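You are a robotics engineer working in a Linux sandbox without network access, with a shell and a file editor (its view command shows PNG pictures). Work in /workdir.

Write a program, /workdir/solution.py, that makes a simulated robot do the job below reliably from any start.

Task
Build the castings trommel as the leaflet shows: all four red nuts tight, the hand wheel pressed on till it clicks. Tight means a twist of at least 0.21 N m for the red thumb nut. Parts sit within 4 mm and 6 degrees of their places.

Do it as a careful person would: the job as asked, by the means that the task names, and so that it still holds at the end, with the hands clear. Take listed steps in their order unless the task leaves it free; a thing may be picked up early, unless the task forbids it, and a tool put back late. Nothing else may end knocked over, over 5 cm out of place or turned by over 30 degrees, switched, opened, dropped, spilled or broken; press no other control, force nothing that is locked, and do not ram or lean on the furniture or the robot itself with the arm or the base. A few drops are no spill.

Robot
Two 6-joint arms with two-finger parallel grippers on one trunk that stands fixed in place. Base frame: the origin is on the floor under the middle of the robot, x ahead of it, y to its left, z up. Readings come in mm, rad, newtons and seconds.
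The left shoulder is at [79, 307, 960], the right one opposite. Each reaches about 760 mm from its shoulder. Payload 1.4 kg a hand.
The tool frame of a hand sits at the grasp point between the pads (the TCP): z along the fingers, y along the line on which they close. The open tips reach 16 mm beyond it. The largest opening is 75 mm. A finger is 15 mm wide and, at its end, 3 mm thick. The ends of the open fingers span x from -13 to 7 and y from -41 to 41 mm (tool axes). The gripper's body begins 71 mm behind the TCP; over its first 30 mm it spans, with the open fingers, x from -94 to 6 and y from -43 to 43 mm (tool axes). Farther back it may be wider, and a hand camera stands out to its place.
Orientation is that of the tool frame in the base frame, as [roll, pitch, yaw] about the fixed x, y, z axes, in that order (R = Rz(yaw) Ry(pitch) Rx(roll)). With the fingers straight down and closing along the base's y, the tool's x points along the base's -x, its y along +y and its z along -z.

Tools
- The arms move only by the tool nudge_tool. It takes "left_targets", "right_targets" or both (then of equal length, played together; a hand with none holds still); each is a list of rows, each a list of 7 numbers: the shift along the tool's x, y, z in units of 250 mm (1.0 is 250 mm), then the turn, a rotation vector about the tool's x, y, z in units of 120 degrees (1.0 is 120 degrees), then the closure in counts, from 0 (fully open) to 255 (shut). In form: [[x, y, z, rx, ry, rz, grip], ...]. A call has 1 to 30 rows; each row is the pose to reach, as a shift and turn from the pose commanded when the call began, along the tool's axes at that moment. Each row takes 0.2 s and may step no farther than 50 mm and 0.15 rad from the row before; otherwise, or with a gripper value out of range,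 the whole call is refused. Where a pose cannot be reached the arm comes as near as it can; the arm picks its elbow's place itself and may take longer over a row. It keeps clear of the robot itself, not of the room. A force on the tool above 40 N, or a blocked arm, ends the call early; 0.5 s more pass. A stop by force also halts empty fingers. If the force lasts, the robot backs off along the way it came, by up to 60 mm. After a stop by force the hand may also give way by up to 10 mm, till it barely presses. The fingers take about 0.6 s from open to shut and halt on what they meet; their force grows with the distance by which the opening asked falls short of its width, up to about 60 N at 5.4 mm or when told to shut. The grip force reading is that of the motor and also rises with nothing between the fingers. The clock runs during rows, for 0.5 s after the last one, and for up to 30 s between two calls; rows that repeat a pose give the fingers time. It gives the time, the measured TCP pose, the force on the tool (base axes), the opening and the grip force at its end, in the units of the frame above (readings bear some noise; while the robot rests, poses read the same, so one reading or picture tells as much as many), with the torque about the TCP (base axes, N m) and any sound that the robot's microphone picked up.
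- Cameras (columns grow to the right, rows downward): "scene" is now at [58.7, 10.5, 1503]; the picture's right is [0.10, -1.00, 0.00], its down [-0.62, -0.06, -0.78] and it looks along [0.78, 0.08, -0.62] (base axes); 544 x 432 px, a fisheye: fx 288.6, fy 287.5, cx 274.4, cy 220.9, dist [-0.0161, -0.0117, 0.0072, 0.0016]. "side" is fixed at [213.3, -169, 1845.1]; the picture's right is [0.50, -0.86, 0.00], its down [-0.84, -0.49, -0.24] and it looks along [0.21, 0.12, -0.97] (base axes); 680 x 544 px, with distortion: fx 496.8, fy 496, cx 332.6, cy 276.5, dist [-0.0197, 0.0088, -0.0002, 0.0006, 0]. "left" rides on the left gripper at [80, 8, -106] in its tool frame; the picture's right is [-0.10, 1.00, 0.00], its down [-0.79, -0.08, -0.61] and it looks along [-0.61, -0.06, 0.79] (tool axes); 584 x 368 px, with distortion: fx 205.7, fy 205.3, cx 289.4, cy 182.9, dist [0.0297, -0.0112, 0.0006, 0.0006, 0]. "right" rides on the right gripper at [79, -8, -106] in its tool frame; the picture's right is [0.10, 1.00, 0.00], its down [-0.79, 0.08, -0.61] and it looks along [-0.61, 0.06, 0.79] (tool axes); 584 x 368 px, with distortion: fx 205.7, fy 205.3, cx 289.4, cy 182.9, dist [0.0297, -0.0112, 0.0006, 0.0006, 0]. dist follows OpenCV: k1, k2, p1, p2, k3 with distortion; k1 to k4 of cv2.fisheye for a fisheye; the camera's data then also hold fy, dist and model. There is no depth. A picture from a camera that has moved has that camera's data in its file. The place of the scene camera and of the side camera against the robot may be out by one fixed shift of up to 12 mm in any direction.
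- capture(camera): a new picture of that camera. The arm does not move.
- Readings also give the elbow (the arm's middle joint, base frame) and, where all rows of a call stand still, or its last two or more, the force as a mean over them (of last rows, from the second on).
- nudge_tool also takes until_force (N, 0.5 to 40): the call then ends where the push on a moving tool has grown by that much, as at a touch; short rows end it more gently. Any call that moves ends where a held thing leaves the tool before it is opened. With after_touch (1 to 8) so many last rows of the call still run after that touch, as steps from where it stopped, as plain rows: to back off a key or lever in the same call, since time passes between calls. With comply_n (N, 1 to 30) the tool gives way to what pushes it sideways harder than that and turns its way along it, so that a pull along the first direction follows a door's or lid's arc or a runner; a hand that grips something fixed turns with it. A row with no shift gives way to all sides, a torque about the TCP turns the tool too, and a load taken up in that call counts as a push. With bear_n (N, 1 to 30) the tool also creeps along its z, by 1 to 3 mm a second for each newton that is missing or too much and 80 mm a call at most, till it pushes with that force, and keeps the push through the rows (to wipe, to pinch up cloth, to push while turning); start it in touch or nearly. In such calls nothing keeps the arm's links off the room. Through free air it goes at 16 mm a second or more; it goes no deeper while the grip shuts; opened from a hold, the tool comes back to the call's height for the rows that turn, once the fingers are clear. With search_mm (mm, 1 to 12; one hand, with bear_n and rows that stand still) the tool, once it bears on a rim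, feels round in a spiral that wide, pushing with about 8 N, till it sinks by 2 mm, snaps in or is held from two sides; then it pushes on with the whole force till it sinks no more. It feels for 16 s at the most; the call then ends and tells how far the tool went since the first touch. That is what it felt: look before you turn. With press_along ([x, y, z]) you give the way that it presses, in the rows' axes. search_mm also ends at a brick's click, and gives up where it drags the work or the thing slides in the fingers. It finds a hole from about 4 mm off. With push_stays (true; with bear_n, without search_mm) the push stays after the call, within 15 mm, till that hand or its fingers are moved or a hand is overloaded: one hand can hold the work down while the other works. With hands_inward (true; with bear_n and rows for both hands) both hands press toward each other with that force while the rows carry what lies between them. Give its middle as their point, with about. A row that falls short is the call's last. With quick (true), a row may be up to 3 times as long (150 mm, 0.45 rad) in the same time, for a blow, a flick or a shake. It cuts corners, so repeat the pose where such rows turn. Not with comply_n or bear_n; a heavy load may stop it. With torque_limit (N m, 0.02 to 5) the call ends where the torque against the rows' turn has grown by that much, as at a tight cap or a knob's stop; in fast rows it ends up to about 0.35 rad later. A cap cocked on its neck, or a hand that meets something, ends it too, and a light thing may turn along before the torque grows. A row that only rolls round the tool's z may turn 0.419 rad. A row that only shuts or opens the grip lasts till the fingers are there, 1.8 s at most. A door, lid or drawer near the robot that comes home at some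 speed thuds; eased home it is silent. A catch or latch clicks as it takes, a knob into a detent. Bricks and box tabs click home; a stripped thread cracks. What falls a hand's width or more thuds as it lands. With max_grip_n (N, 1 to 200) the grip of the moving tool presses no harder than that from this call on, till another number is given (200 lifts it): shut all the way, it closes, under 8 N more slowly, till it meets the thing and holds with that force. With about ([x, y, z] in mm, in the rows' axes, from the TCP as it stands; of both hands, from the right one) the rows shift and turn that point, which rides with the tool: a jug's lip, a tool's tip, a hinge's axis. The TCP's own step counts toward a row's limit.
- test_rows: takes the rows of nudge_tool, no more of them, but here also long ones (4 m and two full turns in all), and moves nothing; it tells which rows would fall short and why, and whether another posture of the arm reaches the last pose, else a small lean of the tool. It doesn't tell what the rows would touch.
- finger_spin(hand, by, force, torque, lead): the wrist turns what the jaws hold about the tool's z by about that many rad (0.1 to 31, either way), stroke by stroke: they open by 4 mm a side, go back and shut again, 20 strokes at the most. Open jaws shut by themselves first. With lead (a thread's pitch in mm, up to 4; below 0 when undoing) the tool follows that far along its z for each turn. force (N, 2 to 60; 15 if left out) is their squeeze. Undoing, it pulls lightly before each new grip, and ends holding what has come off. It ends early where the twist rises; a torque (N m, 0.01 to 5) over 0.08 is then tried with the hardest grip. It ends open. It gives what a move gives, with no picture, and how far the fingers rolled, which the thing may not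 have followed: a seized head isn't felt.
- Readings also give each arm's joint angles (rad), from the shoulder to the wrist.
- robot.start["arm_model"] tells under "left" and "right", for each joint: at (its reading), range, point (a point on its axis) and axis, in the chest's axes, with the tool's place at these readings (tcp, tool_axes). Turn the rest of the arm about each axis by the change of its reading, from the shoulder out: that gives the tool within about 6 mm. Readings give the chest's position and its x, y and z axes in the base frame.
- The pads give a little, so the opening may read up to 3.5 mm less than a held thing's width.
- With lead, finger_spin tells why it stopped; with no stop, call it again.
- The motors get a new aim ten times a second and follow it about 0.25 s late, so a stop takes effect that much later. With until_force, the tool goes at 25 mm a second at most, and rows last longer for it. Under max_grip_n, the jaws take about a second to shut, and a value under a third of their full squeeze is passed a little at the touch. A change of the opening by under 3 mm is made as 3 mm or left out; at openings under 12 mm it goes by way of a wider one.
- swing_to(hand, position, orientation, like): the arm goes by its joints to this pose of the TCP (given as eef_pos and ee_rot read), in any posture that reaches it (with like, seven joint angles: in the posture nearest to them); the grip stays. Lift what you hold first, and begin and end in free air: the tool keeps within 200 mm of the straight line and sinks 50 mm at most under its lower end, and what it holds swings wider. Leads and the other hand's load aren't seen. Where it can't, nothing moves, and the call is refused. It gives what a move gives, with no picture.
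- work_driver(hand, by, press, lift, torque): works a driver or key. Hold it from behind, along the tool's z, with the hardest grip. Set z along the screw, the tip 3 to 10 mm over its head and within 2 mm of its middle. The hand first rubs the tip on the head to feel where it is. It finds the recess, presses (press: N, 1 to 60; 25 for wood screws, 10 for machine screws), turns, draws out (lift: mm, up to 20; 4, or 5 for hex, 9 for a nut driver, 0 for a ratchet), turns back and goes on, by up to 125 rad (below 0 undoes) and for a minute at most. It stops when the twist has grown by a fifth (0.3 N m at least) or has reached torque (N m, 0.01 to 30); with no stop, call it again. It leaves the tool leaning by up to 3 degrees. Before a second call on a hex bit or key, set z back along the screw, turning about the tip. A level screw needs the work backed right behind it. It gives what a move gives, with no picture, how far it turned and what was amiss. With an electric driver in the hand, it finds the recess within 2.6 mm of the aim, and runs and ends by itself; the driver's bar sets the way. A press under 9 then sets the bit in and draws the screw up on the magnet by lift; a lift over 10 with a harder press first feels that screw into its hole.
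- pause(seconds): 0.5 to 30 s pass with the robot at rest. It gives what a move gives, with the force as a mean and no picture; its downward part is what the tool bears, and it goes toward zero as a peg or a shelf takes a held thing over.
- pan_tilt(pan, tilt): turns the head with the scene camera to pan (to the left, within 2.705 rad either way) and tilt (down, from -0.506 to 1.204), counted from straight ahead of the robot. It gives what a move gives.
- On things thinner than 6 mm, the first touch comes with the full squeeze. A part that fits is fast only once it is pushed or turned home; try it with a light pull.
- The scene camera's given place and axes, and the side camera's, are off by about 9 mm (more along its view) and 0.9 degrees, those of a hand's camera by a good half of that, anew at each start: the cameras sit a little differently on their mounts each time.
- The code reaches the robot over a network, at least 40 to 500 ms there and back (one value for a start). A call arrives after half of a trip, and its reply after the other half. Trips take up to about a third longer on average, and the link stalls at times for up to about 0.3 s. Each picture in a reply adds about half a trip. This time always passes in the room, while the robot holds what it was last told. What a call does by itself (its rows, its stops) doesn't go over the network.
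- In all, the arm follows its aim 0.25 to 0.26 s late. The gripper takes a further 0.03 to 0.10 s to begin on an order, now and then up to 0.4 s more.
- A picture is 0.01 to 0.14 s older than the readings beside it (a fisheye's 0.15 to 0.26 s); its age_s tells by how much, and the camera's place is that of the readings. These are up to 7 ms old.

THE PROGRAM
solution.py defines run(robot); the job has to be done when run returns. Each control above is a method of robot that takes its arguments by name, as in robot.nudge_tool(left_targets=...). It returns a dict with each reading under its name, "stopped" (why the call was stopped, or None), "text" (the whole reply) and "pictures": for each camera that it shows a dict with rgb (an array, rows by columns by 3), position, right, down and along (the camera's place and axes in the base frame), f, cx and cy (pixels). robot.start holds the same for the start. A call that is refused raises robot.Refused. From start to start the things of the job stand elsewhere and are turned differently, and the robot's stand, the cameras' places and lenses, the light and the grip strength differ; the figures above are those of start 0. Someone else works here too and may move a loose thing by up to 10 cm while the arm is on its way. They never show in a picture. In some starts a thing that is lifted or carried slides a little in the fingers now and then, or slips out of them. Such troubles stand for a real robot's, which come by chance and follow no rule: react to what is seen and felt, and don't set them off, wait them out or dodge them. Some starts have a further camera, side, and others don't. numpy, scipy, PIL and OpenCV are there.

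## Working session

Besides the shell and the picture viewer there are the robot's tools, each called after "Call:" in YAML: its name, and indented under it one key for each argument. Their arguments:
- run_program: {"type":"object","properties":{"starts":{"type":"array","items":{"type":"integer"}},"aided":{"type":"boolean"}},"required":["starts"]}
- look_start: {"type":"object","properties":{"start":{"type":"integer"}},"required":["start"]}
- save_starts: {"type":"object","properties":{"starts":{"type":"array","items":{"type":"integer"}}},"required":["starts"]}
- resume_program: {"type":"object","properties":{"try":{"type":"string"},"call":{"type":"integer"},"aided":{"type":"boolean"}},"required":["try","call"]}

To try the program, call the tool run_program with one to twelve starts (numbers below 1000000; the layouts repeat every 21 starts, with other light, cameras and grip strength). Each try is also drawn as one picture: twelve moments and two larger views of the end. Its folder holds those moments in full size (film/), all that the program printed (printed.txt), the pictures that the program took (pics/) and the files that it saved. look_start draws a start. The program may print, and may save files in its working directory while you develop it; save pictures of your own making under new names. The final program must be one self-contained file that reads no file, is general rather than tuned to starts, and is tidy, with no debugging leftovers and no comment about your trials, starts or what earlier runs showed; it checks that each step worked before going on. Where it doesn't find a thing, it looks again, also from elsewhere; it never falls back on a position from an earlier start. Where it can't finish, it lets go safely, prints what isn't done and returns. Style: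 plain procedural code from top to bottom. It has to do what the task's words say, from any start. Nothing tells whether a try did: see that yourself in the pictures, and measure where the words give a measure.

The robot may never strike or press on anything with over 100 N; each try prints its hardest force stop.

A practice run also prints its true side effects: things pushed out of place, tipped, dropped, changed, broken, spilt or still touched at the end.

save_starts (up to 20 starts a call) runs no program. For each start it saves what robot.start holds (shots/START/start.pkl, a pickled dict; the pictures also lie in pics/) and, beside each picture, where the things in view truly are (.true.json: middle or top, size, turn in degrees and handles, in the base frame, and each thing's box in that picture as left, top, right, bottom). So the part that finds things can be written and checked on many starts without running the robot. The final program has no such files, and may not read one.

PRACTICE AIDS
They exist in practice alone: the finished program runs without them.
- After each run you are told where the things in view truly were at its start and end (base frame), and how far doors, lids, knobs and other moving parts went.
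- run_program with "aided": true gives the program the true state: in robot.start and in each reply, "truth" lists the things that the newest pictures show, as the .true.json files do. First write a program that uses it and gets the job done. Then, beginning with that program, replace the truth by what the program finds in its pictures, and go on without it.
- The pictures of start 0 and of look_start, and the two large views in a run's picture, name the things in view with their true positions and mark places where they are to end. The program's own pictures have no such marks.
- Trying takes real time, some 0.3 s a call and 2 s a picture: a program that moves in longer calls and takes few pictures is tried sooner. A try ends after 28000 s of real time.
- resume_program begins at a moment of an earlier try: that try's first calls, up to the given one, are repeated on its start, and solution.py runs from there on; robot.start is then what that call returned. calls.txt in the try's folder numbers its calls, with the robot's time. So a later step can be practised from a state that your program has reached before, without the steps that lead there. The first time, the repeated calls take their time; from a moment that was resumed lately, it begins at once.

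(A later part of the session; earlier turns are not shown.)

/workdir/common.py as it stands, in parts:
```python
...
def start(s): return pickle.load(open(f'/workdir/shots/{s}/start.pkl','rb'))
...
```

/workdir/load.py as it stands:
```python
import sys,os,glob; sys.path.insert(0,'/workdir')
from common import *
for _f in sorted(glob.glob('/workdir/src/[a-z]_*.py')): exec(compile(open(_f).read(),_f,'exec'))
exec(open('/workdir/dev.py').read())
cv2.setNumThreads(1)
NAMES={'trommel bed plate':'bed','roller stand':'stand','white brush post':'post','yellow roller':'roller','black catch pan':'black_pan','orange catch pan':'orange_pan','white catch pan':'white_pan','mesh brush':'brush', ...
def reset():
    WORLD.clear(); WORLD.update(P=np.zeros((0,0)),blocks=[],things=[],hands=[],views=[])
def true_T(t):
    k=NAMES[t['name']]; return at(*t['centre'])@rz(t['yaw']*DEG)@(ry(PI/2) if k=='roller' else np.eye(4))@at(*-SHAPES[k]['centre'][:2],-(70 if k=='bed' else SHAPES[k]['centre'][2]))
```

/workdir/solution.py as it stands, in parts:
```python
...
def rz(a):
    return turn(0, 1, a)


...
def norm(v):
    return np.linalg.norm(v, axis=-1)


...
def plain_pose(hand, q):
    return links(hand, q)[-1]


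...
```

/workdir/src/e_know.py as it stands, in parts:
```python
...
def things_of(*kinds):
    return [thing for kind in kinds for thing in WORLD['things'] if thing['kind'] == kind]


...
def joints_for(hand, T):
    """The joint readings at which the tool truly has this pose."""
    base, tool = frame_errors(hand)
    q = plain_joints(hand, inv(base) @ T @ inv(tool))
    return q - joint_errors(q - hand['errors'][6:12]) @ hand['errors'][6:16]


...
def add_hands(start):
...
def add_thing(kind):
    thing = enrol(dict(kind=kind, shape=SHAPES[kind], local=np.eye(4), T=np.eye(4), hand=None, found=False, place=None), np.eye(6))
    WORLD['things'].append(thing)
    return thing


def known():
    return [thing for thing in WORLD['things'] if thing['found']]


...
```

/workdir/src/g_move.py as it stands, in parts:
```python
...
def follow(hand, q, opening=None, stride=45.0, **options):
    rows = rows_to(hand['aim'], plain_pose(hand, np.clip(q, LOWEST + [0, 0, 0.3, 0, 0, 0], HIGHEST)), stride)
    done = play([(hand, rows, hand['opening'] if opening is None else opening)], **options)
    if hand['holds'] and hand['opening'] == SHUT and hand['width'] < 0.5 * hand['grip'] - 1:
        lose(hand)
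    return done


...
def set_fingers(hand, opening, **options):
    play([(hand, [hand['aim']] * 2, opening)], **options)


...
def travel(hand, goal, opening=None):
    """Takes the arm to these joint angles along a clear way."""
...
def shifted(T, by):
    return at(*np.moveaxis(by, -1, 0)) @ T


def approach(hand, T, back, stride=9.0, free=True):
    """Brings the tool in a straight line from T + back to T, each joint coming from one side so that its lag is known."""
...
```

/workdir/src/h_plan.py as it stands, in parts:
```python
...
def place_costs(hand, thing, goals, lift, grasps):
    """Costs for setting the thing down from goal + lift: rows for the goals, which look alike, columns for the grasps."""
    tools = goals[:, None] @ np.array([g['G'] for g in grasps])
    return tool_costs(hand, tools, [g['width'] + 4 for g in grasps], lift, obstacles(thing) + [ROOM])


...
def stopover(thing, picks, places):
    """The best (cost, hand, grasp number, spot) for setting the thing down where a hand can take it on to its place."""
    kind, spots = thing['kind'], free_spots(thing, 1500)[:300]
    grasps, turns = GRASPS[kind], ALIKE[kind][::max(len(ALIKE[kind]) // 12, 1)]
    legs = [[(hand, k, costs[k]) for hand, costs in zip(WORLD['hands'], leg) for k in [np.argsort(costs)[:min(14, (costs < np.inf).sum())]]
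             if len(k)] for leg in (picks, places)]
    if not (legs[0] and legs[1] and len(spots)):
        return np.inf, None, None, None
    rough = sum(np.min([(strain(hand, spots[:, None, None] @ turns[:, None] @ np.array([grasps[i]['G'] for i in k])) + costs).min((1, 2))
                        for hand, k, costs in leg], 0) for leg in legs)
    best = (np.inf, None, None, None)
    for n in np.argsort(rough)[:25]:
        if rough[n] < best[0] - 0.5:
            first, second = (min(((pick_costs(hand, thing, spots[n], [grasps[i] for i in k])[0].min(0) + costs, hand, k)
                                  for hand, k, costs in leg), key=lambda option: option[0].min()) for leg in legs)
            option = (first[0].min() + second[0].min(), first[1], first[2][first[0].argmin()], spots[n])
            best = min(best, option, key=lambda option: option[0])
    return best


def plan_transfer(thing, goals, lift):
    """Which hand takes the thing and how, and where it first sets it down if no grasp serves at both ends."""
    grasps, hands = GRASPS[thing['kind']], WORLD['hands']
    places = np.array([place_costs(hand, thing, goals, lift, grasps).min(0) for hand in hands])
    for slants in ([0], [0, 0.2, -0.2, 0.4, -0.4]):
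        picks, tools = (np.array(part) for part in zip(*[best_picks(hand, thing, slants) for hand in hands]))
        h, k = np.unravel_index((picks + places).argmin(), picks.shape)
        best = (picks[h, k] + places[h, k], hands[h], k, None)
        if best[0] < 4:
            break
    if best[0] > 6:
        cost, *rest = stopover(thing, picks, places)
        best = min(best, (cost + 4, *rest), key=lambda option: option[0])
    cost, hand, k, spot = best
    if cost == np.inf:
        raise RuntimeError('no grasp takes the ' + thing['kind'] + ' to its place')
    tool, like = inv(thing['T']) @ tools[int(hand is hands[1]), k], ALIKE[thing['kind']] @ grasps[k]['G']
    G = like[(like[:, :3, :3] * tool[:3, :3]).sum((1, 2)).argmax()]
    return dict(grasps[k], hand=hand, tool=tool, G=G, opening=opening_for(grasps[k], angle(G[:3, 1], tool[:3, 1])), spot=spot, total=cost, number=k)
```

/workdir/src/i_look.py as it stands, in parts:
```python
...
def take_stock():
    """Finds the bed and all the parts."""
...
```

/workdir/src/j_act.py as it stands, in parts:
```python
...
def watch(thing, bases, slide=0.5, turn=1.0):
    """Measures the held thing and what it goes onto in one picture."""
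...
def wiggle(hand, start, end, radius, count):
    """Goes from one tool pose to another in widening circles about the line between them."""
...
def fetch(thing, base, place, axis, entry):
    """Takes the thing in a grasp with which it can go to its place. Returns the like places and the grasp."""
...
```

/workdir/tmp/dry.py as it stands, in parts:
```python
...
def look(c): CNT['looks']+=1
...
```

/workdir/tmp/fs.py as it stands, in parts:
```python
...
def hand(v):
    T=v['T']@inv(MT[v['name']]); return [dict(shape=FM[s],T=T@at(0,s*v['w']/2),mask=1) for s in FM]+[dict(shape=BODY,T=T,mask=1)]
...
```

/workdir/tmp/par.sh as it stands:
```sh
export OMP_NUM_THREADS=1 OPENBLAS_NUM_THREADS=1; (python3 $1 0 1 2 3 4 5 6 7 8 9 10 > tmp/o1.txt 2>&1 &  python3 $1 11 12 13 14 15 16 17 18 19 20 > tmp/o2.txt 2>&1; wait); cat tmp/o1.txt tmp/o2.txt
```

```bash
cd /workdir && bash tmp/par.sh tmp/dry.py | sed 's/#[0-9]*//g; s/no grasp takes the//g; s/ to its place//g'; echo; PULL=1 bash tmp/par.sh tmp/dry.py | sed 's/#[0-9]*//g; s/no grasp takes the//g; s/ to its place//g'
```

```text
0 12s [2282, 246, 100] sta l0.0 sta r0.4 nut r0.9 nut r0.5 rol l1.9 rol l7.4 rol l0.8 rol l3.5 bla r0.0 ora r0.0 whi r0.7 pos r0.3 pos r0.3 FAIL( brush) nut r0.6 nut r0.6 dru l7.2* dru l0.5 whe r0.3 hop l4.3* hop l0.3
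1 8s [2350, 250, 100] sta l0.0 sta l0.0 nut r4.2 nut r0.5 rol l0.6 rol l1.4 rol l0.3 rol l0.9 bla r4.0* bla l0.0 ora r1.2 whi r0.1 pos l0.3 pos l0.3 FAIL( brush) nut l0.6 nut r0.6 dru l0.5 whe r0.1 hop l6.9* hop l1.1
2 9s [2296, 250, 100] sta l0.0 sta l0.0 nut r2.6 nut r0.5 rol l0.5 rol l2.0 rol l0.4 rol l2.1 bla r4.3* bla l0.0 ora l4.2 whi r6.7 pos l0.3 pos l0.3 FAIL( brush) nut l0.6 nut r0.6 dru l7.5* dru l0.5 whe r0.2 hop l0.1
3 9s [1994, 219, 90] sta l0.0 sta l0.0 nut l0.4 nut l0.4 rol l0.5 rol l0.5 rol l0.5 rol l0.4 bla l0.1 ora l0.0 whi r4.0* whi l0.0 pos l0.3 pos l0.3 FAIL( brush) nut l0.7 nut l0.5 FAIL( drum) whe r0.5 hop l0.0
4 10s [1874, 211, 85] FAIL( stand) sta l0.8 nut l0.6 nut r0.5 rol l0.9 rol l6.8 rol l0.4 rol l6.6 bla r4.0* bla l0.0 ora l4.1 FAIL( white_pan) pos l0.3 pos l0.3 FAIL( brush) nut r1.2 nut r1.1 dru l0.5 whe r0.1 hop l1.3
5 10s [2379, 252, 100] sta l0.0 sta l0.0 nut r5.1* FAIL( nut) nut r0.5 rol l0.5 rol l0.5 rol l0.4 rol l0.4 bla r3.6 ora l0.1 whi r1.6 pos l0.3 pos l0.3 bru r6.8* bru l2.6 nut l1.7 nut r0.6 dru l1.6 whe r0.1 hop l0.1
6 8s [2265, 239, 95] sta l0.0 sta r0.0 nut l0.5 nut r0.5 rol l1.0 rol l0.9 rol l0.3 rol l1.0 bla r0.8 ora r0.0 whi r3.5 pos l0.3 pos r0.3 FAIL( brush) nut l0.7 nut r0.6 dru l1.0 whe r0.1 hop l8.0* hop l0.2
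7 15s [1746, 184, 75] sta l0.0 sta l1.6 nut r0.6 nut l0.6 rol l6.2 rol l7.7* FAIL( roller) rol l3.0 FAIL( roller) bla r0.0 ora r0.4 FAIL( white_pan) pos r0.3 pos l0.4 FAIL( brush) nut r0.6 nut l0.6 dru l5.8 FAIL( wheel) hop l0.0
8 15s [2148, 233, 95] sta l0.0 sta l1.0 nut r0.5 nut r5.4* FAIL( nut) rol l1.0 rol l6.1 rol l0.9 rol l5.1 bla r0.1 ora r4.0* ora l0.0 whi r5.4* whi l1.4 pos l0.3 pos l0.3 FAIL( brush) nut r0.6 nut r5.2* FAIL( nut) FAIL( drum) FAIL( wheel) hop l4.0* hop l0.0
9 12s [2379, 260, 105] sta l0.0 sta l0.2 nut l0.4 nut l0.5 rol l0.6 rol l0.7 rol l0.9 rol l0.3 bla r0.0 ora r0.1 whi r4.4* whi l0.4 pos r0.3 pos l0.3 bru r4.7* bru l0.6 nut r0.6 nut r0.6 dru l3.5 FAIL( wheel) hop l4.0* hop l0.0
10 10s [1957, 208, 85] sta l1.4 sta l2.0 nut l0.7 nut r0.4 rol l1.4 rol l5.1 rol l1.7 rol l13.3* FAIL( roller) bla r0.7 ora r0.0 whi r0.4 pos r0.3 pos r0.3 FAIL( brush) nut r0.6 nut r0.5 dru l1.1 whe r0.9 FAIL( hopper)
11 9s [2311, 250, 100] sta l0.0 sta l1.6 nut r0.6 nut r0.4 rol l0.7 rol l0.5 rol l1.3 rol l1.7 bla r0.0 ora r0.0 whi r0.0 pos l0.3 pos l0.3 bru r5.0* bru l0.9 nut l0.5 nut r0.5 dru l3.0 whe r0.1 hop l0.1
12 9s [2161, 236, 95] sta l0.3 sta l0.0 nut l0.5 nut r0.5 rol l0.5 rol l0.5 rol l0.5 rol l0.5 bla r3.4 ora r0.0 whi r0.6 pos l0.3 pos r0.3 bru r1.6 nut r0.6 nut l0.5 dru l2.3 whe r0.1 hop l0.0
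13 12s [2138, 235, 95] sta l0.0 sta l0.2 nut l0.4 nut l0.4 rol l1.0 rol l0.4 rol l0.6 rol l0.4 bla r0.1 ora l0.0 whi r4.2* whi l0.2 pos l0.3 pos l0.3 bru r7.8* bru l0.6 nut l0.4 nut r1.6 FAIL( drum) FAIL( wheel) hop l0.1
14 9s [2078, 225, 90] sta l1.6 sta l0.1 nut l0.8 nut r0.4 rol l1.3 rol l6.9 rol l0.6 rol l7.7 bla r0.8 ora r0.4 whi r2.4 pos l0.3 pos r0.3 FAIL( brush) nut l0.6 nut r0.6 dru l0.9 whe r0.1 hop l5.1
15 13s [2026, 219, 90] sta l1.6 sta l0.0 nut r0.9 nut r0.4 rol l2.0 rol l1.8 rol l3.1 rol l7.5 bla r0.0 ora r0.0 whi r0.0 pos r0.3 pos r0.3 bru r8.0 nut r0.5 nut r7.2 dru r4.9 whe r0.3 FAIL( hopper)
16 11s [2025, 221, 90] sta l0.1 sta l0.2 nut r0.5 nut r0.4 rol l0.6 rol l0.3 rol l0.6 rol l0.4 bla r0.0 ora r0.0 whi r0.0 pos r0.3 pos r0.3 bru r0.4 nut r0.4 nut r0.4 dru l2.1 whe r0.3 FAIL( hopper)
17 13s [1930, 208, 85] sta l0.0 sta l0.0 nut r0.6 nut r0.4 rol l0.4 rol l0.4 rol l0.5 rol l0.4 bla r2.2 ora r0.0 whi r0.2 pos r0.3 pos r0.3 bru r0.2 nut r0.4 nut r0.4 dru l1.5 FAIL( wheel) FAIL( hopper)
18 12s [2311, 250, 100] sta l1.6 sta l0.0 nut l0.6 nut r1.1 rol l0.5 rol l6.4 rol l0.8 rol l7.4 bla r4.0* bla l0.0 ora l1.3 whi r4.5* whi l0.4 pos r0.3 pos r0.3 FAIL( brush) nut l0.5 nut r0.5 dru l7.7* dru r2.8 whe r0.1 FAIL( hopper)
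19 18s [1851, 199, 81] sta l0.0 sta l0.0 nut l0.4 nut l0.4 FAIL(no clear way for the left arm) rol l0.9 rol l0.4 rol l0.3 rol l0.4 bla l0.3 ora l0.0 whi r0.5 pos r0.3 pos r0.3 bru r0.3 nut r0.5 nut l0.4 FAIL( drum) FAIL( wheel) hop l0.1
20 9s [1894, 210, 85] sta l0.0 sta l0.1 nut r5.5* FAIL( nut) nut l1.0 rol l1.5 rol l4.6 rol l0.6 rol l2.6 bla r4.2* bla l0.2 ora r4.3 FAIL( white_pan) pos l0.3 pos l0.4 FAIL( brush) nut l0.6 nut r6.0* FAIL( nut) dru l1.3 whe r0.1 FAIL( hopper)

0 11s [2558, 270, 110] sta l0.0 sta l0.0 nut r0.4 nut r0.4 rol l1.1 rol l4.2 rol l0.8 rol l3.5 bla r0.0 ora r0.0 whi r0.0 pos r0.3 pos r0.3 bru r5.2* bru r0.6 nut r0.5 nut r0.6 dru l7.2* dru l0.6 whe r0.3 hop l4.0* hop l0.0
1 7s [2355, 248, 100] sta l0.0 sta l0.0 nut r0.5 nut r0.4 rol l0.3 rol l1.2 rol l0.3 rol l0.9 bla r0.0 ora r0.0 whi r0.0 pos r0.3 pos r0.3 bru r3.0 nut l0.4 nut r0.5 dru l0.5 whe r0.5 hop l5.5* hop l0.0
2 9s [2337, 248, 100] sta l0.0 sta l0.0 nut r0.5 nut r0.5 rol l0.5 rol l1.6 rol l0.3 rol l2.1 bla r5.1 ora r0.0 whi r0.0 pos r0.3 pos r0.3 bru r6.5 nut l0.5 nut r0.5 dru l7.5* dru l0.5 whe r0.3 hop l0.0
3 14s [2028, 215, 86] sta l1.5 sta l0.0 nut l0.4 nut r0.4 rol l0.4 rol l0.4 rol l0.5 rol l0.4 bla r0.0 FAIL(no clear way for the right arm) ora r0.0 whi r0.0 pos l0.3 pos r0.3 FAIL( brush) nut r0.6 nut r0.5 dru l4.7 whe l3.0 hop l0.0
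4 11s [2028, 222, 90] FAIL( stand) sta l0.8 nut r0.6 nut r0.4 rol l0.5 rol l6.8 rol l0.4 rol l6.6 bla r0.0 ora r0.0 whi r2.6 pos r0.3 pos r0.3 bru r7.9 nut r0.6 nut r0.5 dru l0.5 whe r0.3 hop l0.0
5 12s [2283, 248, 100] sta l0.0 sta l0.0 nut r0.7 nut r0.4 rol l0.4 rol l0.5 rol l0.4 rol l0.4 bla r0.0 ora r0.0 whi r0.0 pos r0.3 pos r0.3 bru r5.4* bru l0.6 nut r0.6 nut r0.5 dru l1.6 whe r0.1 hop l0.0
6 8s [2298, 246, 100] sta l0.7 sta l0.0 nut r3.5 nut r0.5 rol l0.5 rol l0.9 rol l0.3 rol l1.0 bla r0.0 ora r0.0 whi r3.4 pos r0.3 pos r0.3 bru r3.0 nut r0.5 nut r0.4 dru l1.0 whe r0.1 hop l7.8* hop l0.0
7 18s [1941, 208, 85] sta l0.0 sta l0.3 nut r0.6 nut r0.7 rol l8.5 rol l7.2 rol l5.5 rol l5.2 bla r0.0 ora r0.0 FAIL( white_pan) pos r0.3 pos r0.3 FAIL( brush) nut r0.5 nut r0.6 dru l8.7* dru l0.5 FAIL( wheel) hop l0.0
8 11s [2017, 219, 90] sta l0.0 sta l0.1 nut r0.4 nut r5.3* FAIL( nut) rol l0.6 rol l5.5 rol l1.0 rol l4.8 bla r0.0 ora r0.5 whi r4.2* whi l0.2 pos l0.3 pos l0.3 FAIL( brush) nut r0.6 nut r1.7 FAIL( drum) FAIL( wheel) hop l4.0* hop l0.0
9 10s [1951, 218, 90] sta l0.0 sta l0.0 nut l0.4 nut l0.5 rol l0.5 rol l0.3 rol l0.8 rol l0.3 bla r0.0 ora r0.0 FAIL( white_pan) pos r0.3 pos r0.3 bru r5.5* bru r0.8 nut r0.5 nut r0.6 dru l3.5 FAIL( wheel) hop l1.8
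10 12s [1914, 209, 85] sta l0.1 sta l2.2 nut l0.6 nut r0.4 rol l1.2 rol l4.8 rol l1.1 rol l8.7 bla r0.0 ora r0.0 whi r0.4 pos r0.3 pos r0.3 FAIL( brush) nut r0.5 nut r0.5 dru l1.1 whe r0.9 FAIL( hopper)
11 19s [2297, 238, 95] sta l0.0 sta l1.5 nut r0.4 nut r0.4 rol l0.6 rol l0.5 rol l1.9 rol l1.6 bla r0.0 ora r0.0 whi r0.0 pos l0.3 pos l0.3 bru r0.2 nut l0.4 nut r0.4 dru l1.6 whe r0.1 hop l0.3
12 14s [2063, 221, 90] sta l1.5 sta l0.0 FAIL( nut) nut r0.5 rol l0.5 rol l0.4 rol l0.4 rol l0.4 bla r0.3 ora r0.0 whi r0.0 pos r0.3 pos r0.3 bru r0.5 nut r0.5 nut r0.4 dru l1.9 whe r0.3 hop l0.0
13 12s [2198, 237, 95] sta l0.0 sta l1.5 nut l0.4 nut l0.4 rol l0.5 rol l0.4 rol l1.2 rol l0.4 bla r0.0 ora l0.0 whi r4.0* whi l0.0 pos r0.3 pos l0.3 bru r8.3* bru l0.6 nut l0.4 nut r0.6 FAIL( drum) FAIL( wheel) hop l0.1
14 12s [2077, 222, 90] sta l1.6 sta l0.0 nut r0.5 nut r0.4 rol l0.6 rol l6.8 rol l0.6 rol l6.4 bla r0.0 ora r0.0 whi r0.0 pos r0.3 pos r0.3 FAIL( brush) nut r0.5 nut r0.4 dru l0.9 whe r0.1 hop l0.3
15 14s [1965, 207, 85] sta l0.1 sta l0.0 nut r0.5 nut r0.4 rol l1.4 rol l1.4 rol l2.0 rol l7.5 bla r0.0 ora r0.0 whi r0.0 pos r0.3 pos r0.3 bru r8.0 nut r0.5 FAIL( nut) dru r2.5 whe r0.3 FAIL( hopper)
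16 13s [2012, 221, 90] sta l0.1 sta l0.2 nut r0.5 nut r0.4 rol l0.6 rol l0.3 rol l0.5 rol l0.4 bla r0.0 ora r0.0 whi r0.0 pos r0.3 pos r0.3 bru r0.4 nut r0.4 nut r0.4 dru l2.1 whe r2.4 FAIL( hopper)
17 15s [2002, 217, 87] sta l0.0 sta l0.0 nut r0.5 nut r0.4 FAIL(no clear way for the right arm) rol l0.8 rol l0.4 rol l0.4 rol l0.4 bla r1.4 ora r0.0 FAIL(no clear way for the right arm) whi r0.1 pos r0.3 pos r0.3 bru r0.2 nut r0.4 nut r0.4 dru l1.5 FAIL( wheel) hop l6.7* hop l2.7
18 15s [2371, 250, 100] sta l1.5 sta l0.0 nut l0.5 nut r1.0 rol l0.5 rol l6.4 rol l0.6 rol l7.2 bla r4.0* bla l0.3 ora l1.3 whi r5.8* whi l1.6 pos r0.3 pos r0.3 FAIL( brush) nut l0.5 nut r0.5 dru l7.5* dru r2.7 whe r0.3 FAIL( hopper)
19 17s [1895, 206, 85] sta l0.0 sta l0.0 nut l0.4 nut l0.4 rol l1.1 rol l0.4 rol l0.4 rol l0.4 bla l0.3 ora l0.0 whi r0.2 pos r0.3 pos r0.3 bru r0.3 nut r0.5 nut l0.4 FAIL( drum) FAIL( wheel) hop l0.0
20 7s [2061, 222, 90] sta l0.0 sta l0.0 nut r0.6 nut r0.4 rol l0.5 rol l2.9 rol l0.4 rol l2.6 bla r0.0 ora r0.0 FAIL( white_pan) pos r0.3 pos r0.3 bru r1.0 nut r0.6 nut r0.6 dru l1.3 whe r0.1 hop l0.1
```

```bash
cd /workdir && ls runs/007_start0/pics | head -8; mkdir -p dev && cat > dev/harness.py <<'EOF'


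# ======== dev harness
import pickle, os, time, sys, traceback, glob
DEV = dict(n=0, f=open('log.txt', 'w', buffering=1), snaps=open('snaps.pkl', 'wb'), t=0, t0=time.time(), pending=None, truth=[], fits=[])
np.set_printoptions(precision=1, suppress=True, linewidth=200)
cv2.setNumThreads(1)
START = int(os.getcwd().split('start')[-1].split('_')[0])
def note(tag, **k):
    DEV['f'].write('%4d %5.0f %s %s\n' % (DEV['n'], DEV['t'], tag, ' '.join('%s=%s' % (a, '%.2f' % b if isinstance(b, float) else b) for a, b in k.items())))
def _flush():
    p = DEV['pending']
    if p:
        p.update(cam=p['cam']['T'], things=[(t['kind'], t['T'], bool(t['hand'])) for t in known()], hands=[(h['T'], h['width'], h['q'], h['errors']) for h in WORLD['hands']], fits=DEV['fits'])
        pickle.dump(p, DEV['snaps']); DEV['snaps'].flush()
        note('  .pic', c=p['name'], f=' '.join('%s:%.2f(%.1f)' % f for f in DEV['fits']))
    DEV.update(pending=None, fits=[])
_call = call
def call(name, **k):
    _flush()
    r = _call(name, **k); DEV['n'] += 1; DEV['t'] = r.get('t', DEV['t'])
    if r.get('stopped') or 'out of reach' in r['text'] or any(w in r['text'] for w in ('sound', 'click', 'thud', 'crack')) or name == 'finger_spin' or 'search_mm' in k:
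        note('!! ' + name, stopped=r.get('stopped'), text=' | '.join(l for l in r['text'].split('\n') if not any(l.startswith(a) for a in ('left_', 'right_', 'chest', 't:', 'head'))))
    if name == 'capture':
        pic = r['pictures'][k['camera']]
        cam = WORLD.get('head', dict(T=None)) if k['camera'] == 'scene' else WORLD['hands'][k['camera'] == 'right']['camera']
        DEV['pending'] = dict(n=DEV['n'], name=k['camera'], cam=cam, truth=r.get('truth'), pic={a: b for a, b in pic.items() if a != 'rgb'}, png=cv2.imencode('.png', pic['rgb'], [16, 1])[1])
    else:
        pickle.dump(dict(n=DEV['n'], call=name, k=k, r={a: b for a, b in r.items() if a not in ('pictures', 'truth')}, q=[h['q'] for h in WORLD['hands']], aim=[h.get('aim') for h in WORLD['hands']]), DEV['snaps'])
    return r
_measure = measure
def measure(view, group, *a, **k):
    f = _measure(view, group, *a, **k)
    DEV['fits'].append((group[0].get('kind', 'fing')[:5] + '+' * (len(group) > 1), f['score'], norm(f['d'][:3])))
    return f
def checkpoint(tag):
    _flush(); keep = {k: v for k, v in WORLD.items() if k not in ('robot', 'views')}
    pickle.dump(keep, open('cp_%d.pkl' % DEV['n'], 'wb')); note('== ' + tag, real='%.0f' % (time.time() - DEV['t0']), cpu='%.0f' % time.process_time())
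def begin(robot, resume=None):
    WORLD['robot'] = robot
    if robot.start.get('t', 1) > 0:
        WORLD.update(pickle.load(open(resume, 'rb'))); DEV['n'] = int(resume.split('cp_')[-1][:-4])
        for t in WORLD['things']: t['shape'] = SHAPES[t['kind']]
        return True
    add_hands(robot.start)
    for kind in ['table', 'leaflet', *LANDMARKS] + KIT: add_thing(kind)
    take_stock()
    note('found', r=' '.join('%s%s' % (t['kind'][:3], '%.0f' % (100 * max(r[0] for r in t['results'])) if t.get('results') else '') + '?' * (not t['found']) for t in WORLD['things']))
    checkpoint('stock')
def tried(f, *a, times=2):
    for _ in range(times):
        try:
            r = f(*a); checkpoint('done'); return r
        except RuntimeError as e:
            note('ERROR', e=e); checkpoint('error')
            if any(h['holds'] for h in WORLD['hands']): raise
def do(i):
    kind, place, entry = STEPS[i]; t = [t for t in things_of(kind) if t['place'] is None][0]
    tried(mount, t, the('bed'), place, Z, entry); return t
def run(robot):
    try: experiment(robot)
    except Exception: note('CRASH', e=traceback.format_exc())
    _flush(); DEV['snaps'].close()
EOF
cat > dev/x1.py <<'EOF'
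def nut_test(i, vertical):
    kind, place, entry = STEPS[i]; bed = the('bed')
    if vertical: GRASPS['nut'] = GRASPS['nut'][3:4]
    t = min(things_of('nut'), key=lambda t: norm(t['T'][:2, 3] - (380, -250)))
    places, G = fetch(t, bed, place, Z, entry); hand = t['hand']
    costs = place_costs(hand, t, bed['T'] @ places, Z * 40, [dict(G=G, width=hand['width'])]); note('costs', c=costs[:, 0])
    ok = np.isfinite(costs[:, 0]) * 1.0; place = places[(ok + np.roll(ok, 1) + np.roll(ok, -1) + .5 * np.roll(ok, 2) + .5 * np.roll(ok, -2) - np.minimum(costs[:, 0], 9) * .1).argmax()]
    tool_at = lambda h, a=0: bed['T'] @ shifted(place, Z * h) @ rz(a) @ inv(t['local'])
    off = lambda: (inv(bed['T']) @ t['T'] - place)[:3, 3]
    travel(hand, joints_for(hand, tool_at(entry + 22))); watch(t, [bed], 1.5, 4)
    approach(hand, tool_at(entry + 7), Z * 14); watch(t, [bed]); note('hover', off=off()); checkpoint('hover')
    approach(hand, tool_at(entry + 4), Z * 12); note('hover', off=off())
    approach(hand, tool_at(entry - 6), Z * 16, 5, free=False); note('peck', off=off()); watch(t, [bed]); note('seen', off=off())
    wiggle(hand, tool_at(entry - 6), tool_at(entry - 9), (0.5, 3), 18); note('wig', off=off()); watch(t, [bed]); note('seen', off=off()); checkpoint('on')
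    for a in range(3):
        follow(hand, joints_for(hand, np.array([tool_at(entry - 9, -b) for b in np.linspace(0, .6, 6)]))); note('turned', off=off(), tq=hand['torque'] * 100, w=hand['width'])
        watch(t, [bed]); note('seen', off=off())
        follow(hand, joints_for(hand, np.array([tool_at(off()[2], -.6)] * 2)))
        if vertical: break
        h = off()[2]; set_fingers(hand, 38); look(hand['camera']); follow(hand, joints_for(hand, np.array([tool_at(h, b) for b in np.linspace(-.6, .45, 9)]))); set_fingers(hand, SHUT); note('regrip', off=off(), w=hand['width'])
    if vertical:
        for by in (6.28, 6.28, 12, 25, 31):
            r = call('finger_spin', hand=hand['name'], by=by, lead=1.5, torque=0.3); hand['aim'] = plain_pose(hand, hand['q']); hand['opening'] = hand['width']
            note('spun', off=off(), w=hand['width']); watch(t, [bed], 2, 10); note('seen', off=off())
def experiment(robot):
    begin(robot)
    if START == 12:
        for i in (0, 1, 4, 5): do(i)
    if START == 33:
        for i in (8, 9, 11, 12, 13): do(i)
    if START == 54: do(1); nut_test(3, True)
    if START == 75: do(1); nut_test(3, False)
    if START == 96: do(18); do(10); nut_test(15, False)
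EOF
cat > build.sh <<'EOF'
#!/bin/bash
cd /workdir; cat src/[a-k]_*.py dev/harness.py "$@" > solution.py; python3 -m py_compile solution.py && wc -l solution.py
EOF
chmod +x build.sh; ./build.sh dev/x1.py
```

```text
000_left.json
000_left.png
000_right.json
000_right.png
000_scene.json
000_scene.png
000_side.json
000_side.png
1646 solution.py
```

Call:
run_program:
  starts: [12,33,54,75,96]
  aided: true

```text
start 12: the program ran to its end; ended at 224 s after 104 calls; force stops 0; side effects: none; picture: runs/009_start12/film.png
truly, at the start (base frame, mm): trommel bed plate middle [439.0, 70.0, 810.0], turned -91.0 degrees; roller stand middle [250.0, 236.0, 775.0], turned -158.0 degrees; white brush post middle [409.0, -133.0, 796.0], turned -89.0 degrees; roller stand middle [310.0, 329.0, 775.0], turned -90.0 degrees; white brush post middle [410.0, -183.0, 796.0], turned -89.0 degrees; yellow roller middle [421.0, 270.0, 769.0], turned -90.0 degrees; yellow roller middle [421.0, 332.0, 769.0], turned -90.0 degrees; yellow roller middle [487.0, 270.0, 769.0], turned -90.0 degrees; yellow roller middle [487.0, 332.0, 769.0], turned -90.0 degrees; black catch pan middle [254.0, -389.0, 765.0], turned -21.0 degrees; orange catch pan middle [305.0, -270.0, 765.0], turned -89.0 degrees; white catch pan middle [430.0, -392.0, 765.0], turned -116.0 degrees; mesh brush middle [554.0, -229.0, 757.0], turned -89.0 degrees; mesh drum middle [532.0, 546.0, 849.0], turned -84.0 degrees; feed hopper middle [343.0, 488.0, 814.0], turned -141.0 degrees; red thumb nut middle [490.0, -282.0, 757.0], turned -42.0 degrees
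truly, at the end (base frame, mm): trommel bed plate middle [439.0, 70.0, 810.0], turned -91.0 degrees; roller stand middle [439.0, -15.0, 780.0], turned -91.0 degrees; white brush post middle [409.0, -133.0, 796.0], turned -89.0 degrees; roller stand middle [442.0, 154.0, 780.0], turned -91.0 degrees; white brush post middle [410.0, -183.0, 796.0], turned -89.0 degrees; yellow roller middle [482.0, -17.0, 799.0], turned -91.0 degrees; yellow roller middle [422.0, 332.0, 769.0], turned -90.0 degrees; yellow roller middle [398.0, -15.0, 799.0], turned 89.0 degrees; yellow roller middle [488.0, 332.0, 769.0], turned -90.0 degrees; black catch pan middle [254.0, -389.0, 765.0], turned -21.0 degrees; orange catch pan middle [305.0, -270.0, 765.0], turned -89.0 degrees; white catch pan middle [430.0, -392.0, 765.0], turned -116.0 degrees; mesh brush middle [554.0, -229.0, 757.0], turned -89.0 degrees; mesh drum middle [532.0, 546.0, 849.0], turned -84.0 degrees; feed hopper middle [343.0, 488.0, 814.0], turned -141.0 degrees; red thumb nut middle [490.0, -282.0, 757.0], turned -42.0 degrees

start 33: the program ran to its end; ended at 210 s after 98 calls; force stops 0; side effects: none; picture: runs/009_start33/film.png
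truly, at the start (base frame, mm): trommel bed plate middle [439.0, 70.0, 810.0], turned -91.0 degrees; roller stand middle [250.0, 236.0, 775.0], turned -158.0 degrees; white brush post middle [409.0, -133.0, 796.0], turned -89.0 degrees; roller stand middle [310.0, 329.0, 775.0], turned -90.0 degrees; white brush post middle [410.0, -183.0, 796.0], turned -89.0 degrees; yellow roller middle [421.0, 270.0, 769.0], turned -90.0 degrees; yellow roller middle [421.0, 332.0, 769.0], turned -90.0 degrees; yellow roller middle [487.0, 270.0, 769.0], turned -90.0 degrees; yellow roller middle [487.0, 332.0, 769.0], turned -90.0 degrees; black catch pan middle [254.0, -389.0, 765.0], turned -21.0 degrees; orange catch pan middle [305.0, -270.0, 765.0], turned -89.0 degrees; white catch pan middle [430.0, -392.0, 765.0], turned -116.0 degrees; mesh brush middle [554.0, -229.0, 757.0], turned -89.0 degrees; mesh drum middle [532.0, 546.0, 849.0], turned -84.0 degrees; feed hopper middle [343.0, 488.0, 814.0], turned -141.0 degrees; red thumb nut middle [490.0, -282.0, 757.0], turned -42.0 degrees
truly, at the end (base frame, mm): trommel bed plate middle [439.0, 70.0, 810.0], turned -91.0 degrees; roller stand middle [250.0, 236.0, 775.0], turned -158.0 degrees; white brush post middle [517.0, 113.0, 801.0], turned -2.0 degrees; roller stand middle [310.0, 329.0, 775.0], turned -90.0 degrees; white brush post middle [515.0, 24.0, 801.0], turned 0.0 degrees; yellow roller middle [421.0, 270.0, 769.0], turned -90.0 degrees; yellow roller middle [421.0, 332.0, 769.0], turned -90.0 degrees; yellow roller middle [487.0, 270.0, 769.0], turned -90.0 degrees; yellow roller middle [487.0, 332.0, 769.0], turned -90.0 degrees; black catch pan middle [235.0, -419.0, 762.0], turned -25.0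 degrees; orange catch pan middle [305.0, -270.0, 765.0], turned -89.0 degrees; white catch pan middle [430.0, -392.0, 765.0], turned -116.0 degrees; mesh brush middle [507.0, 70.0, 856.0], turned -91.0 degrees; mesh drum middle [532.0, 546.0, 849.0], turned -84.0 degrees; feed hopper middle [343.0, 488.0, 814.0], turned -141.0 degrees; red thumb nut middle [490.0, -282.0, 757.0], turned -42.0 degrees

start 54: the program ran to its end; ended at 92 s after 39 calls; force stops 0; side effects: none; picture: runs/009_start54/film.png
truly, at the start (base frame, mm): trommel bed plate middle [439.0, 70.0, 810.0], turned -91.0 degrees; roller stand middle [250.0, 236.0, 775.0], turned -158.0 degrees; white brush post middle [409.0, -133.0, 796.0], turned -89.0 degrees; roller stand middle [310.0, 329.0, 775.0], turned -90.0 degrees; white brush post middle [410.0, -183.0, 796.0], turned -89.0 degrees; yellow roller middle [421.0, 270.0, 769.0], turned -90.0 degrees; yellow roller middle [421.0, 332.0, 769.0], turned -90.0 degrees; yellow roller middle [487.0, 270.0, 769.0], turned -90.0 degrees; yellow roller middle [487.0, 332.0, 769.0], turned -90.0 degrees; black catch pan middle [254.0, -389.0, 765.0], turned -21.0 degrees; orange catch pan middle [305.0, -270.0, 765.0], turned -89.0 degrees; white catch pan middle [430.0, -392.0, 765.0], turned -116.0 degrees; mesh brush middle [554.0, -229.0, 757.0], turned -89.0 degrees; mesh drum middle [532.0, 546.0, 849.0], turned -84.0 degrees; feed hopper middle [343.0, 488.0, 814.0], turned -141.0 degrees; red thumb nut middle [490.0, -282.0, 757.0], turned -42.0 degrees
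truly, at the end (base frame, mm): trommel bed plate middle [439.0, 70.0, 810.0], turned -91.0 degrees; roller stand middle [250.0, 236.0, 775.0], turned -158.0 degrees; white brush post middle [409.0, -133.0, 796.0], turned -89.0 degrees; roller stand middle [439.0, -11.0, 783.0], turned -91.0 degrees; white brush post middle [410.0, -183.0, 796.0], turned -89.0 degrees; yellow roller middle [421.0, 270.0, 769.0], turned -90.0 degrees; yellow roller middle [421.0, 332.0, 769.0], turned -90.0 degrees; yellow roller middle [487.0, 270.0, 769.0], turned -90.0 degrees; yellow roller middle [487.0, 332.0, 769.0], turned -90.0 degrees; black catch pan middle [254.0, -389.0, 765.0], turned -21.0 degrees; orange catch pan middle [305.0, -270.0, 765.0], turned -89.0 degrees; white catch pan middle [430.0, -392.0, 765.0], turned -116.0 degrees; mesh brush middle [554.0, -229.0, 757.0], turned -89.0 degrees; mesh drum middle [532.0, 546.0, 849.0], turned -84.0 degrees; feed hopper middle [343.0, 488.0, 814.0], turned -141.0 degrees; red thumb nut middle [490.0, -282.0, 757.0], turned -42.0 degrees

start 75: the program ran to its end; ended at 150 s after 59 calls; force stops 1, the hardest at 40 N; side effects: roller stand1 is still touched; picture: runs/009_start75/film.png
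truly, at the start (base frame, mm): trommel bed plate middle [439.0, 70.0, 810.0], turned -91.0 degrees; roller stand middle [250.0, 236.0, 775.0], turned -158.0 degrees; white brush post middle [409.0, -133.0, 796.0], turned -89.0 degrees; roller stand middle [310.0, 329.0, 775.0], turned -90.0 degrees; white brush post middle [410.0, -183.0, 796.0], turned -89.0 degrees; yellow roller middle [421.0, 270.0, 769.0], turned -90.0 degrees; yellow roller middle [421.0, 332.0, 769.0], turned -90.0 degrees; yellow roller middle [487.0, 270.0, 769.0], turned -90.0 degrees; yellow roller middle [487.0, 332.0, 769.0], turned -90.0 degrees; black catch pan middle [254.0, -389.0, 765.0], turned -21.0 degrees; orange catch pan middle [305.0, -270.0, 765.0], turned -89.0 degrees; white catch pan middle [430.0, -392.0, 765.0], turned -116.0 degrees; mesh brush middle [554.0, -229.0, 757.0], turned -89.0 degrees; mesh drum middle [532.0, 546.0, 849.0], turned -84.0 degrees; feed hopper middle [343.0, 488.0, 814.0], turned -141.0 degrees; red thumb nut middle [490.0, -282.0, 757.0], turned -42.0 degrees
truly, at the end (base frame, mm): trommel bed plate middle [446.0, 70.0, 810.0], turned -89.0 degrees; roller stand middle [250.0, 236.0, 775.0], turned -158.0 degrees; white brush post middle [409.0, -133.0, 796.0], turned -89.0 degrees; roller stand middle [389.0, -13.0, 790.0], turned -92.0 degrees; white brush post middle [410.0, -183.0, 796.0], turned -89.0 degrees; yellow roller middle [421.0, 270.0, 769.0], turned -90.0 degrees; yellow roller middle [421.0, 332.0, 769.0], turned -90.0 degrees; yellow roller middle [487.0, 270.0, 769.0], turned -90.0 degrees; yellow roller middle [487.0, 332.0, 769.0], turned -90.0 degrees; black catch pan middle [254.0, -389.0, 765.0], turned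 -21.0 degrees; orange catch pan middle [305.0, -270.0, 765.0], turned -89.0 degrees; white catch pan middle [430.0, -392.0, 765.0], turned -116.0 degrees; mesh brush middle [554.0, -229.0, 757.0], turned -89.0 degrees; mesh drum middle [532.0, 546.0, 849.0], turned -84.0 degrees; feed hopper middle [343.0, 488.0, 814.0], turned -141.0 degrees; red thumb nut middle [490.0, -282.0, 757.0], turned -42.0 degrees

start 96: the program ran to its end; ended at 129 s after 55 calls; force stops 0; side effects: hopper is still touched; picture: runs/009_start96/film.png
truly, at the start (base frame, mm): trommel bed plate middle [439.0, 70.0, 810.0], turned -91.0 degrees; roller stand middle [250.0, 236.0, 775.0], turned -158.0 degrees; white brush post middle [409.0, -133.0, 796.0], turned -89.0 degrees; roller stand middle [310.0, 329.0, 775.0], turned -90.0 degrees; white brush post middle [410.0, -183.0, 796.0], turned -89.0 degrees; yellow roller middle [421.0, 270.0, 769.0], turned -90.0 degrees; yellow roller middle [421.0, 332.0, 769.0], turned -90.0 degrees; yellow roller middle [487.0, 270.0, 769.0], turned -90.0 degrees; yellow roller middle [487.0, 332.0, 769.0], turned -90.0 degrees; black catch pan middle [254.0, -389.0, 765.0], turned -21.0 degrees; orange catch pan middle [305.0, -270.0, 765.0], turned -89.0 degrees; white catch pan middle [430.0, -392.0, 765.0], turned -116.0 degrees; mesh brush middle [554.0, -229.0, 757.0], turned -89.0 degrees; mesh drum middle [532.0, 546.0, 849.0], turned -84.0 degrees; feed hopper middle [343.0, 488.0, 814.0], turned -141.0 degrees; red thumb nut middle [490.0, -282.0, 757.0], turned -42.0 degrees
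truly, at the end (base frame, mm): trommel bed plate middle [439.0, 70.0, 810.0], turned -91.0 degrees; roller stand middle [250.0, 236.0, 775.0], turned -158.0 degrees; white brush post middle [409.0, -133.0, 796.0], turned -89.0 degrees; roller stand middle [310.0, 329.0, 775.0], turned -90.0 degrees; white brush post middle [410.0, -183.0, 796.0], turned -89.0 degrees; yellow roller middle [421.0, 270.0, 769.0], turned -90.0 degrees; yellow roller middle [421.0, 332.0, 769.0], turned -90.0 degrees; yellow roller middle [487.0, 270.0, 769.0], turned -90.0 degrees; yellow roller middle [487.0, 332.0, 769.0], turned -90.0 degrees; black catch pan middle [254.0, -389.0, 765.0], turned -21.0 degrees; orange catch pan middle [305.0, -270.0, 765.0], turned -89.0 degrees; white catch pan middle [430.0, -392.0, 765.0], turned -116.0 degrees; mesh brush middle [554.0, -229.0, 757.0], turned -89.0 degrees; mesh drum middle [532.0, 546.0, 849.0], turned -84.0 degrees; feed hopper middle [439.0, 192.0, 845.0], turned -90.0 degrees; red thumb nut middle [490.0, -282.0, 757.0], turned -42.0 degrees
```

```bash
cd /workdir && wc -l src/*.py dev/*.py && ls runs | tail -20
```

```text
  204 src/a_geom.py
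   41 src/arm0.py
  102 src/b_parts.py
  172 src/c_see.py
   43 src/d_arm.py
   29 src/e1.py
   23 src/e2.py
   58 src/e3.py
  174 src/e_know.py
   63 src/ex.py
  242 src/f_find.py
  214 src/g_move.py
  152 src/h_plan.py
   93 src/i_look.py
  145 src/j_act.py
    9 src/k_job.py
   63 dev/harness.py
   33 dev/x1.py
 1860 total
007_start4
007_start5
007_start6
007_start7
007_start8
007_start9
008_start12
008_start13
008_start14
008_start15
008_start16
008_start17
008_start18
008_start19
008_start20
009_start12
009_start33
009_start54
009_start75
009_start96
```

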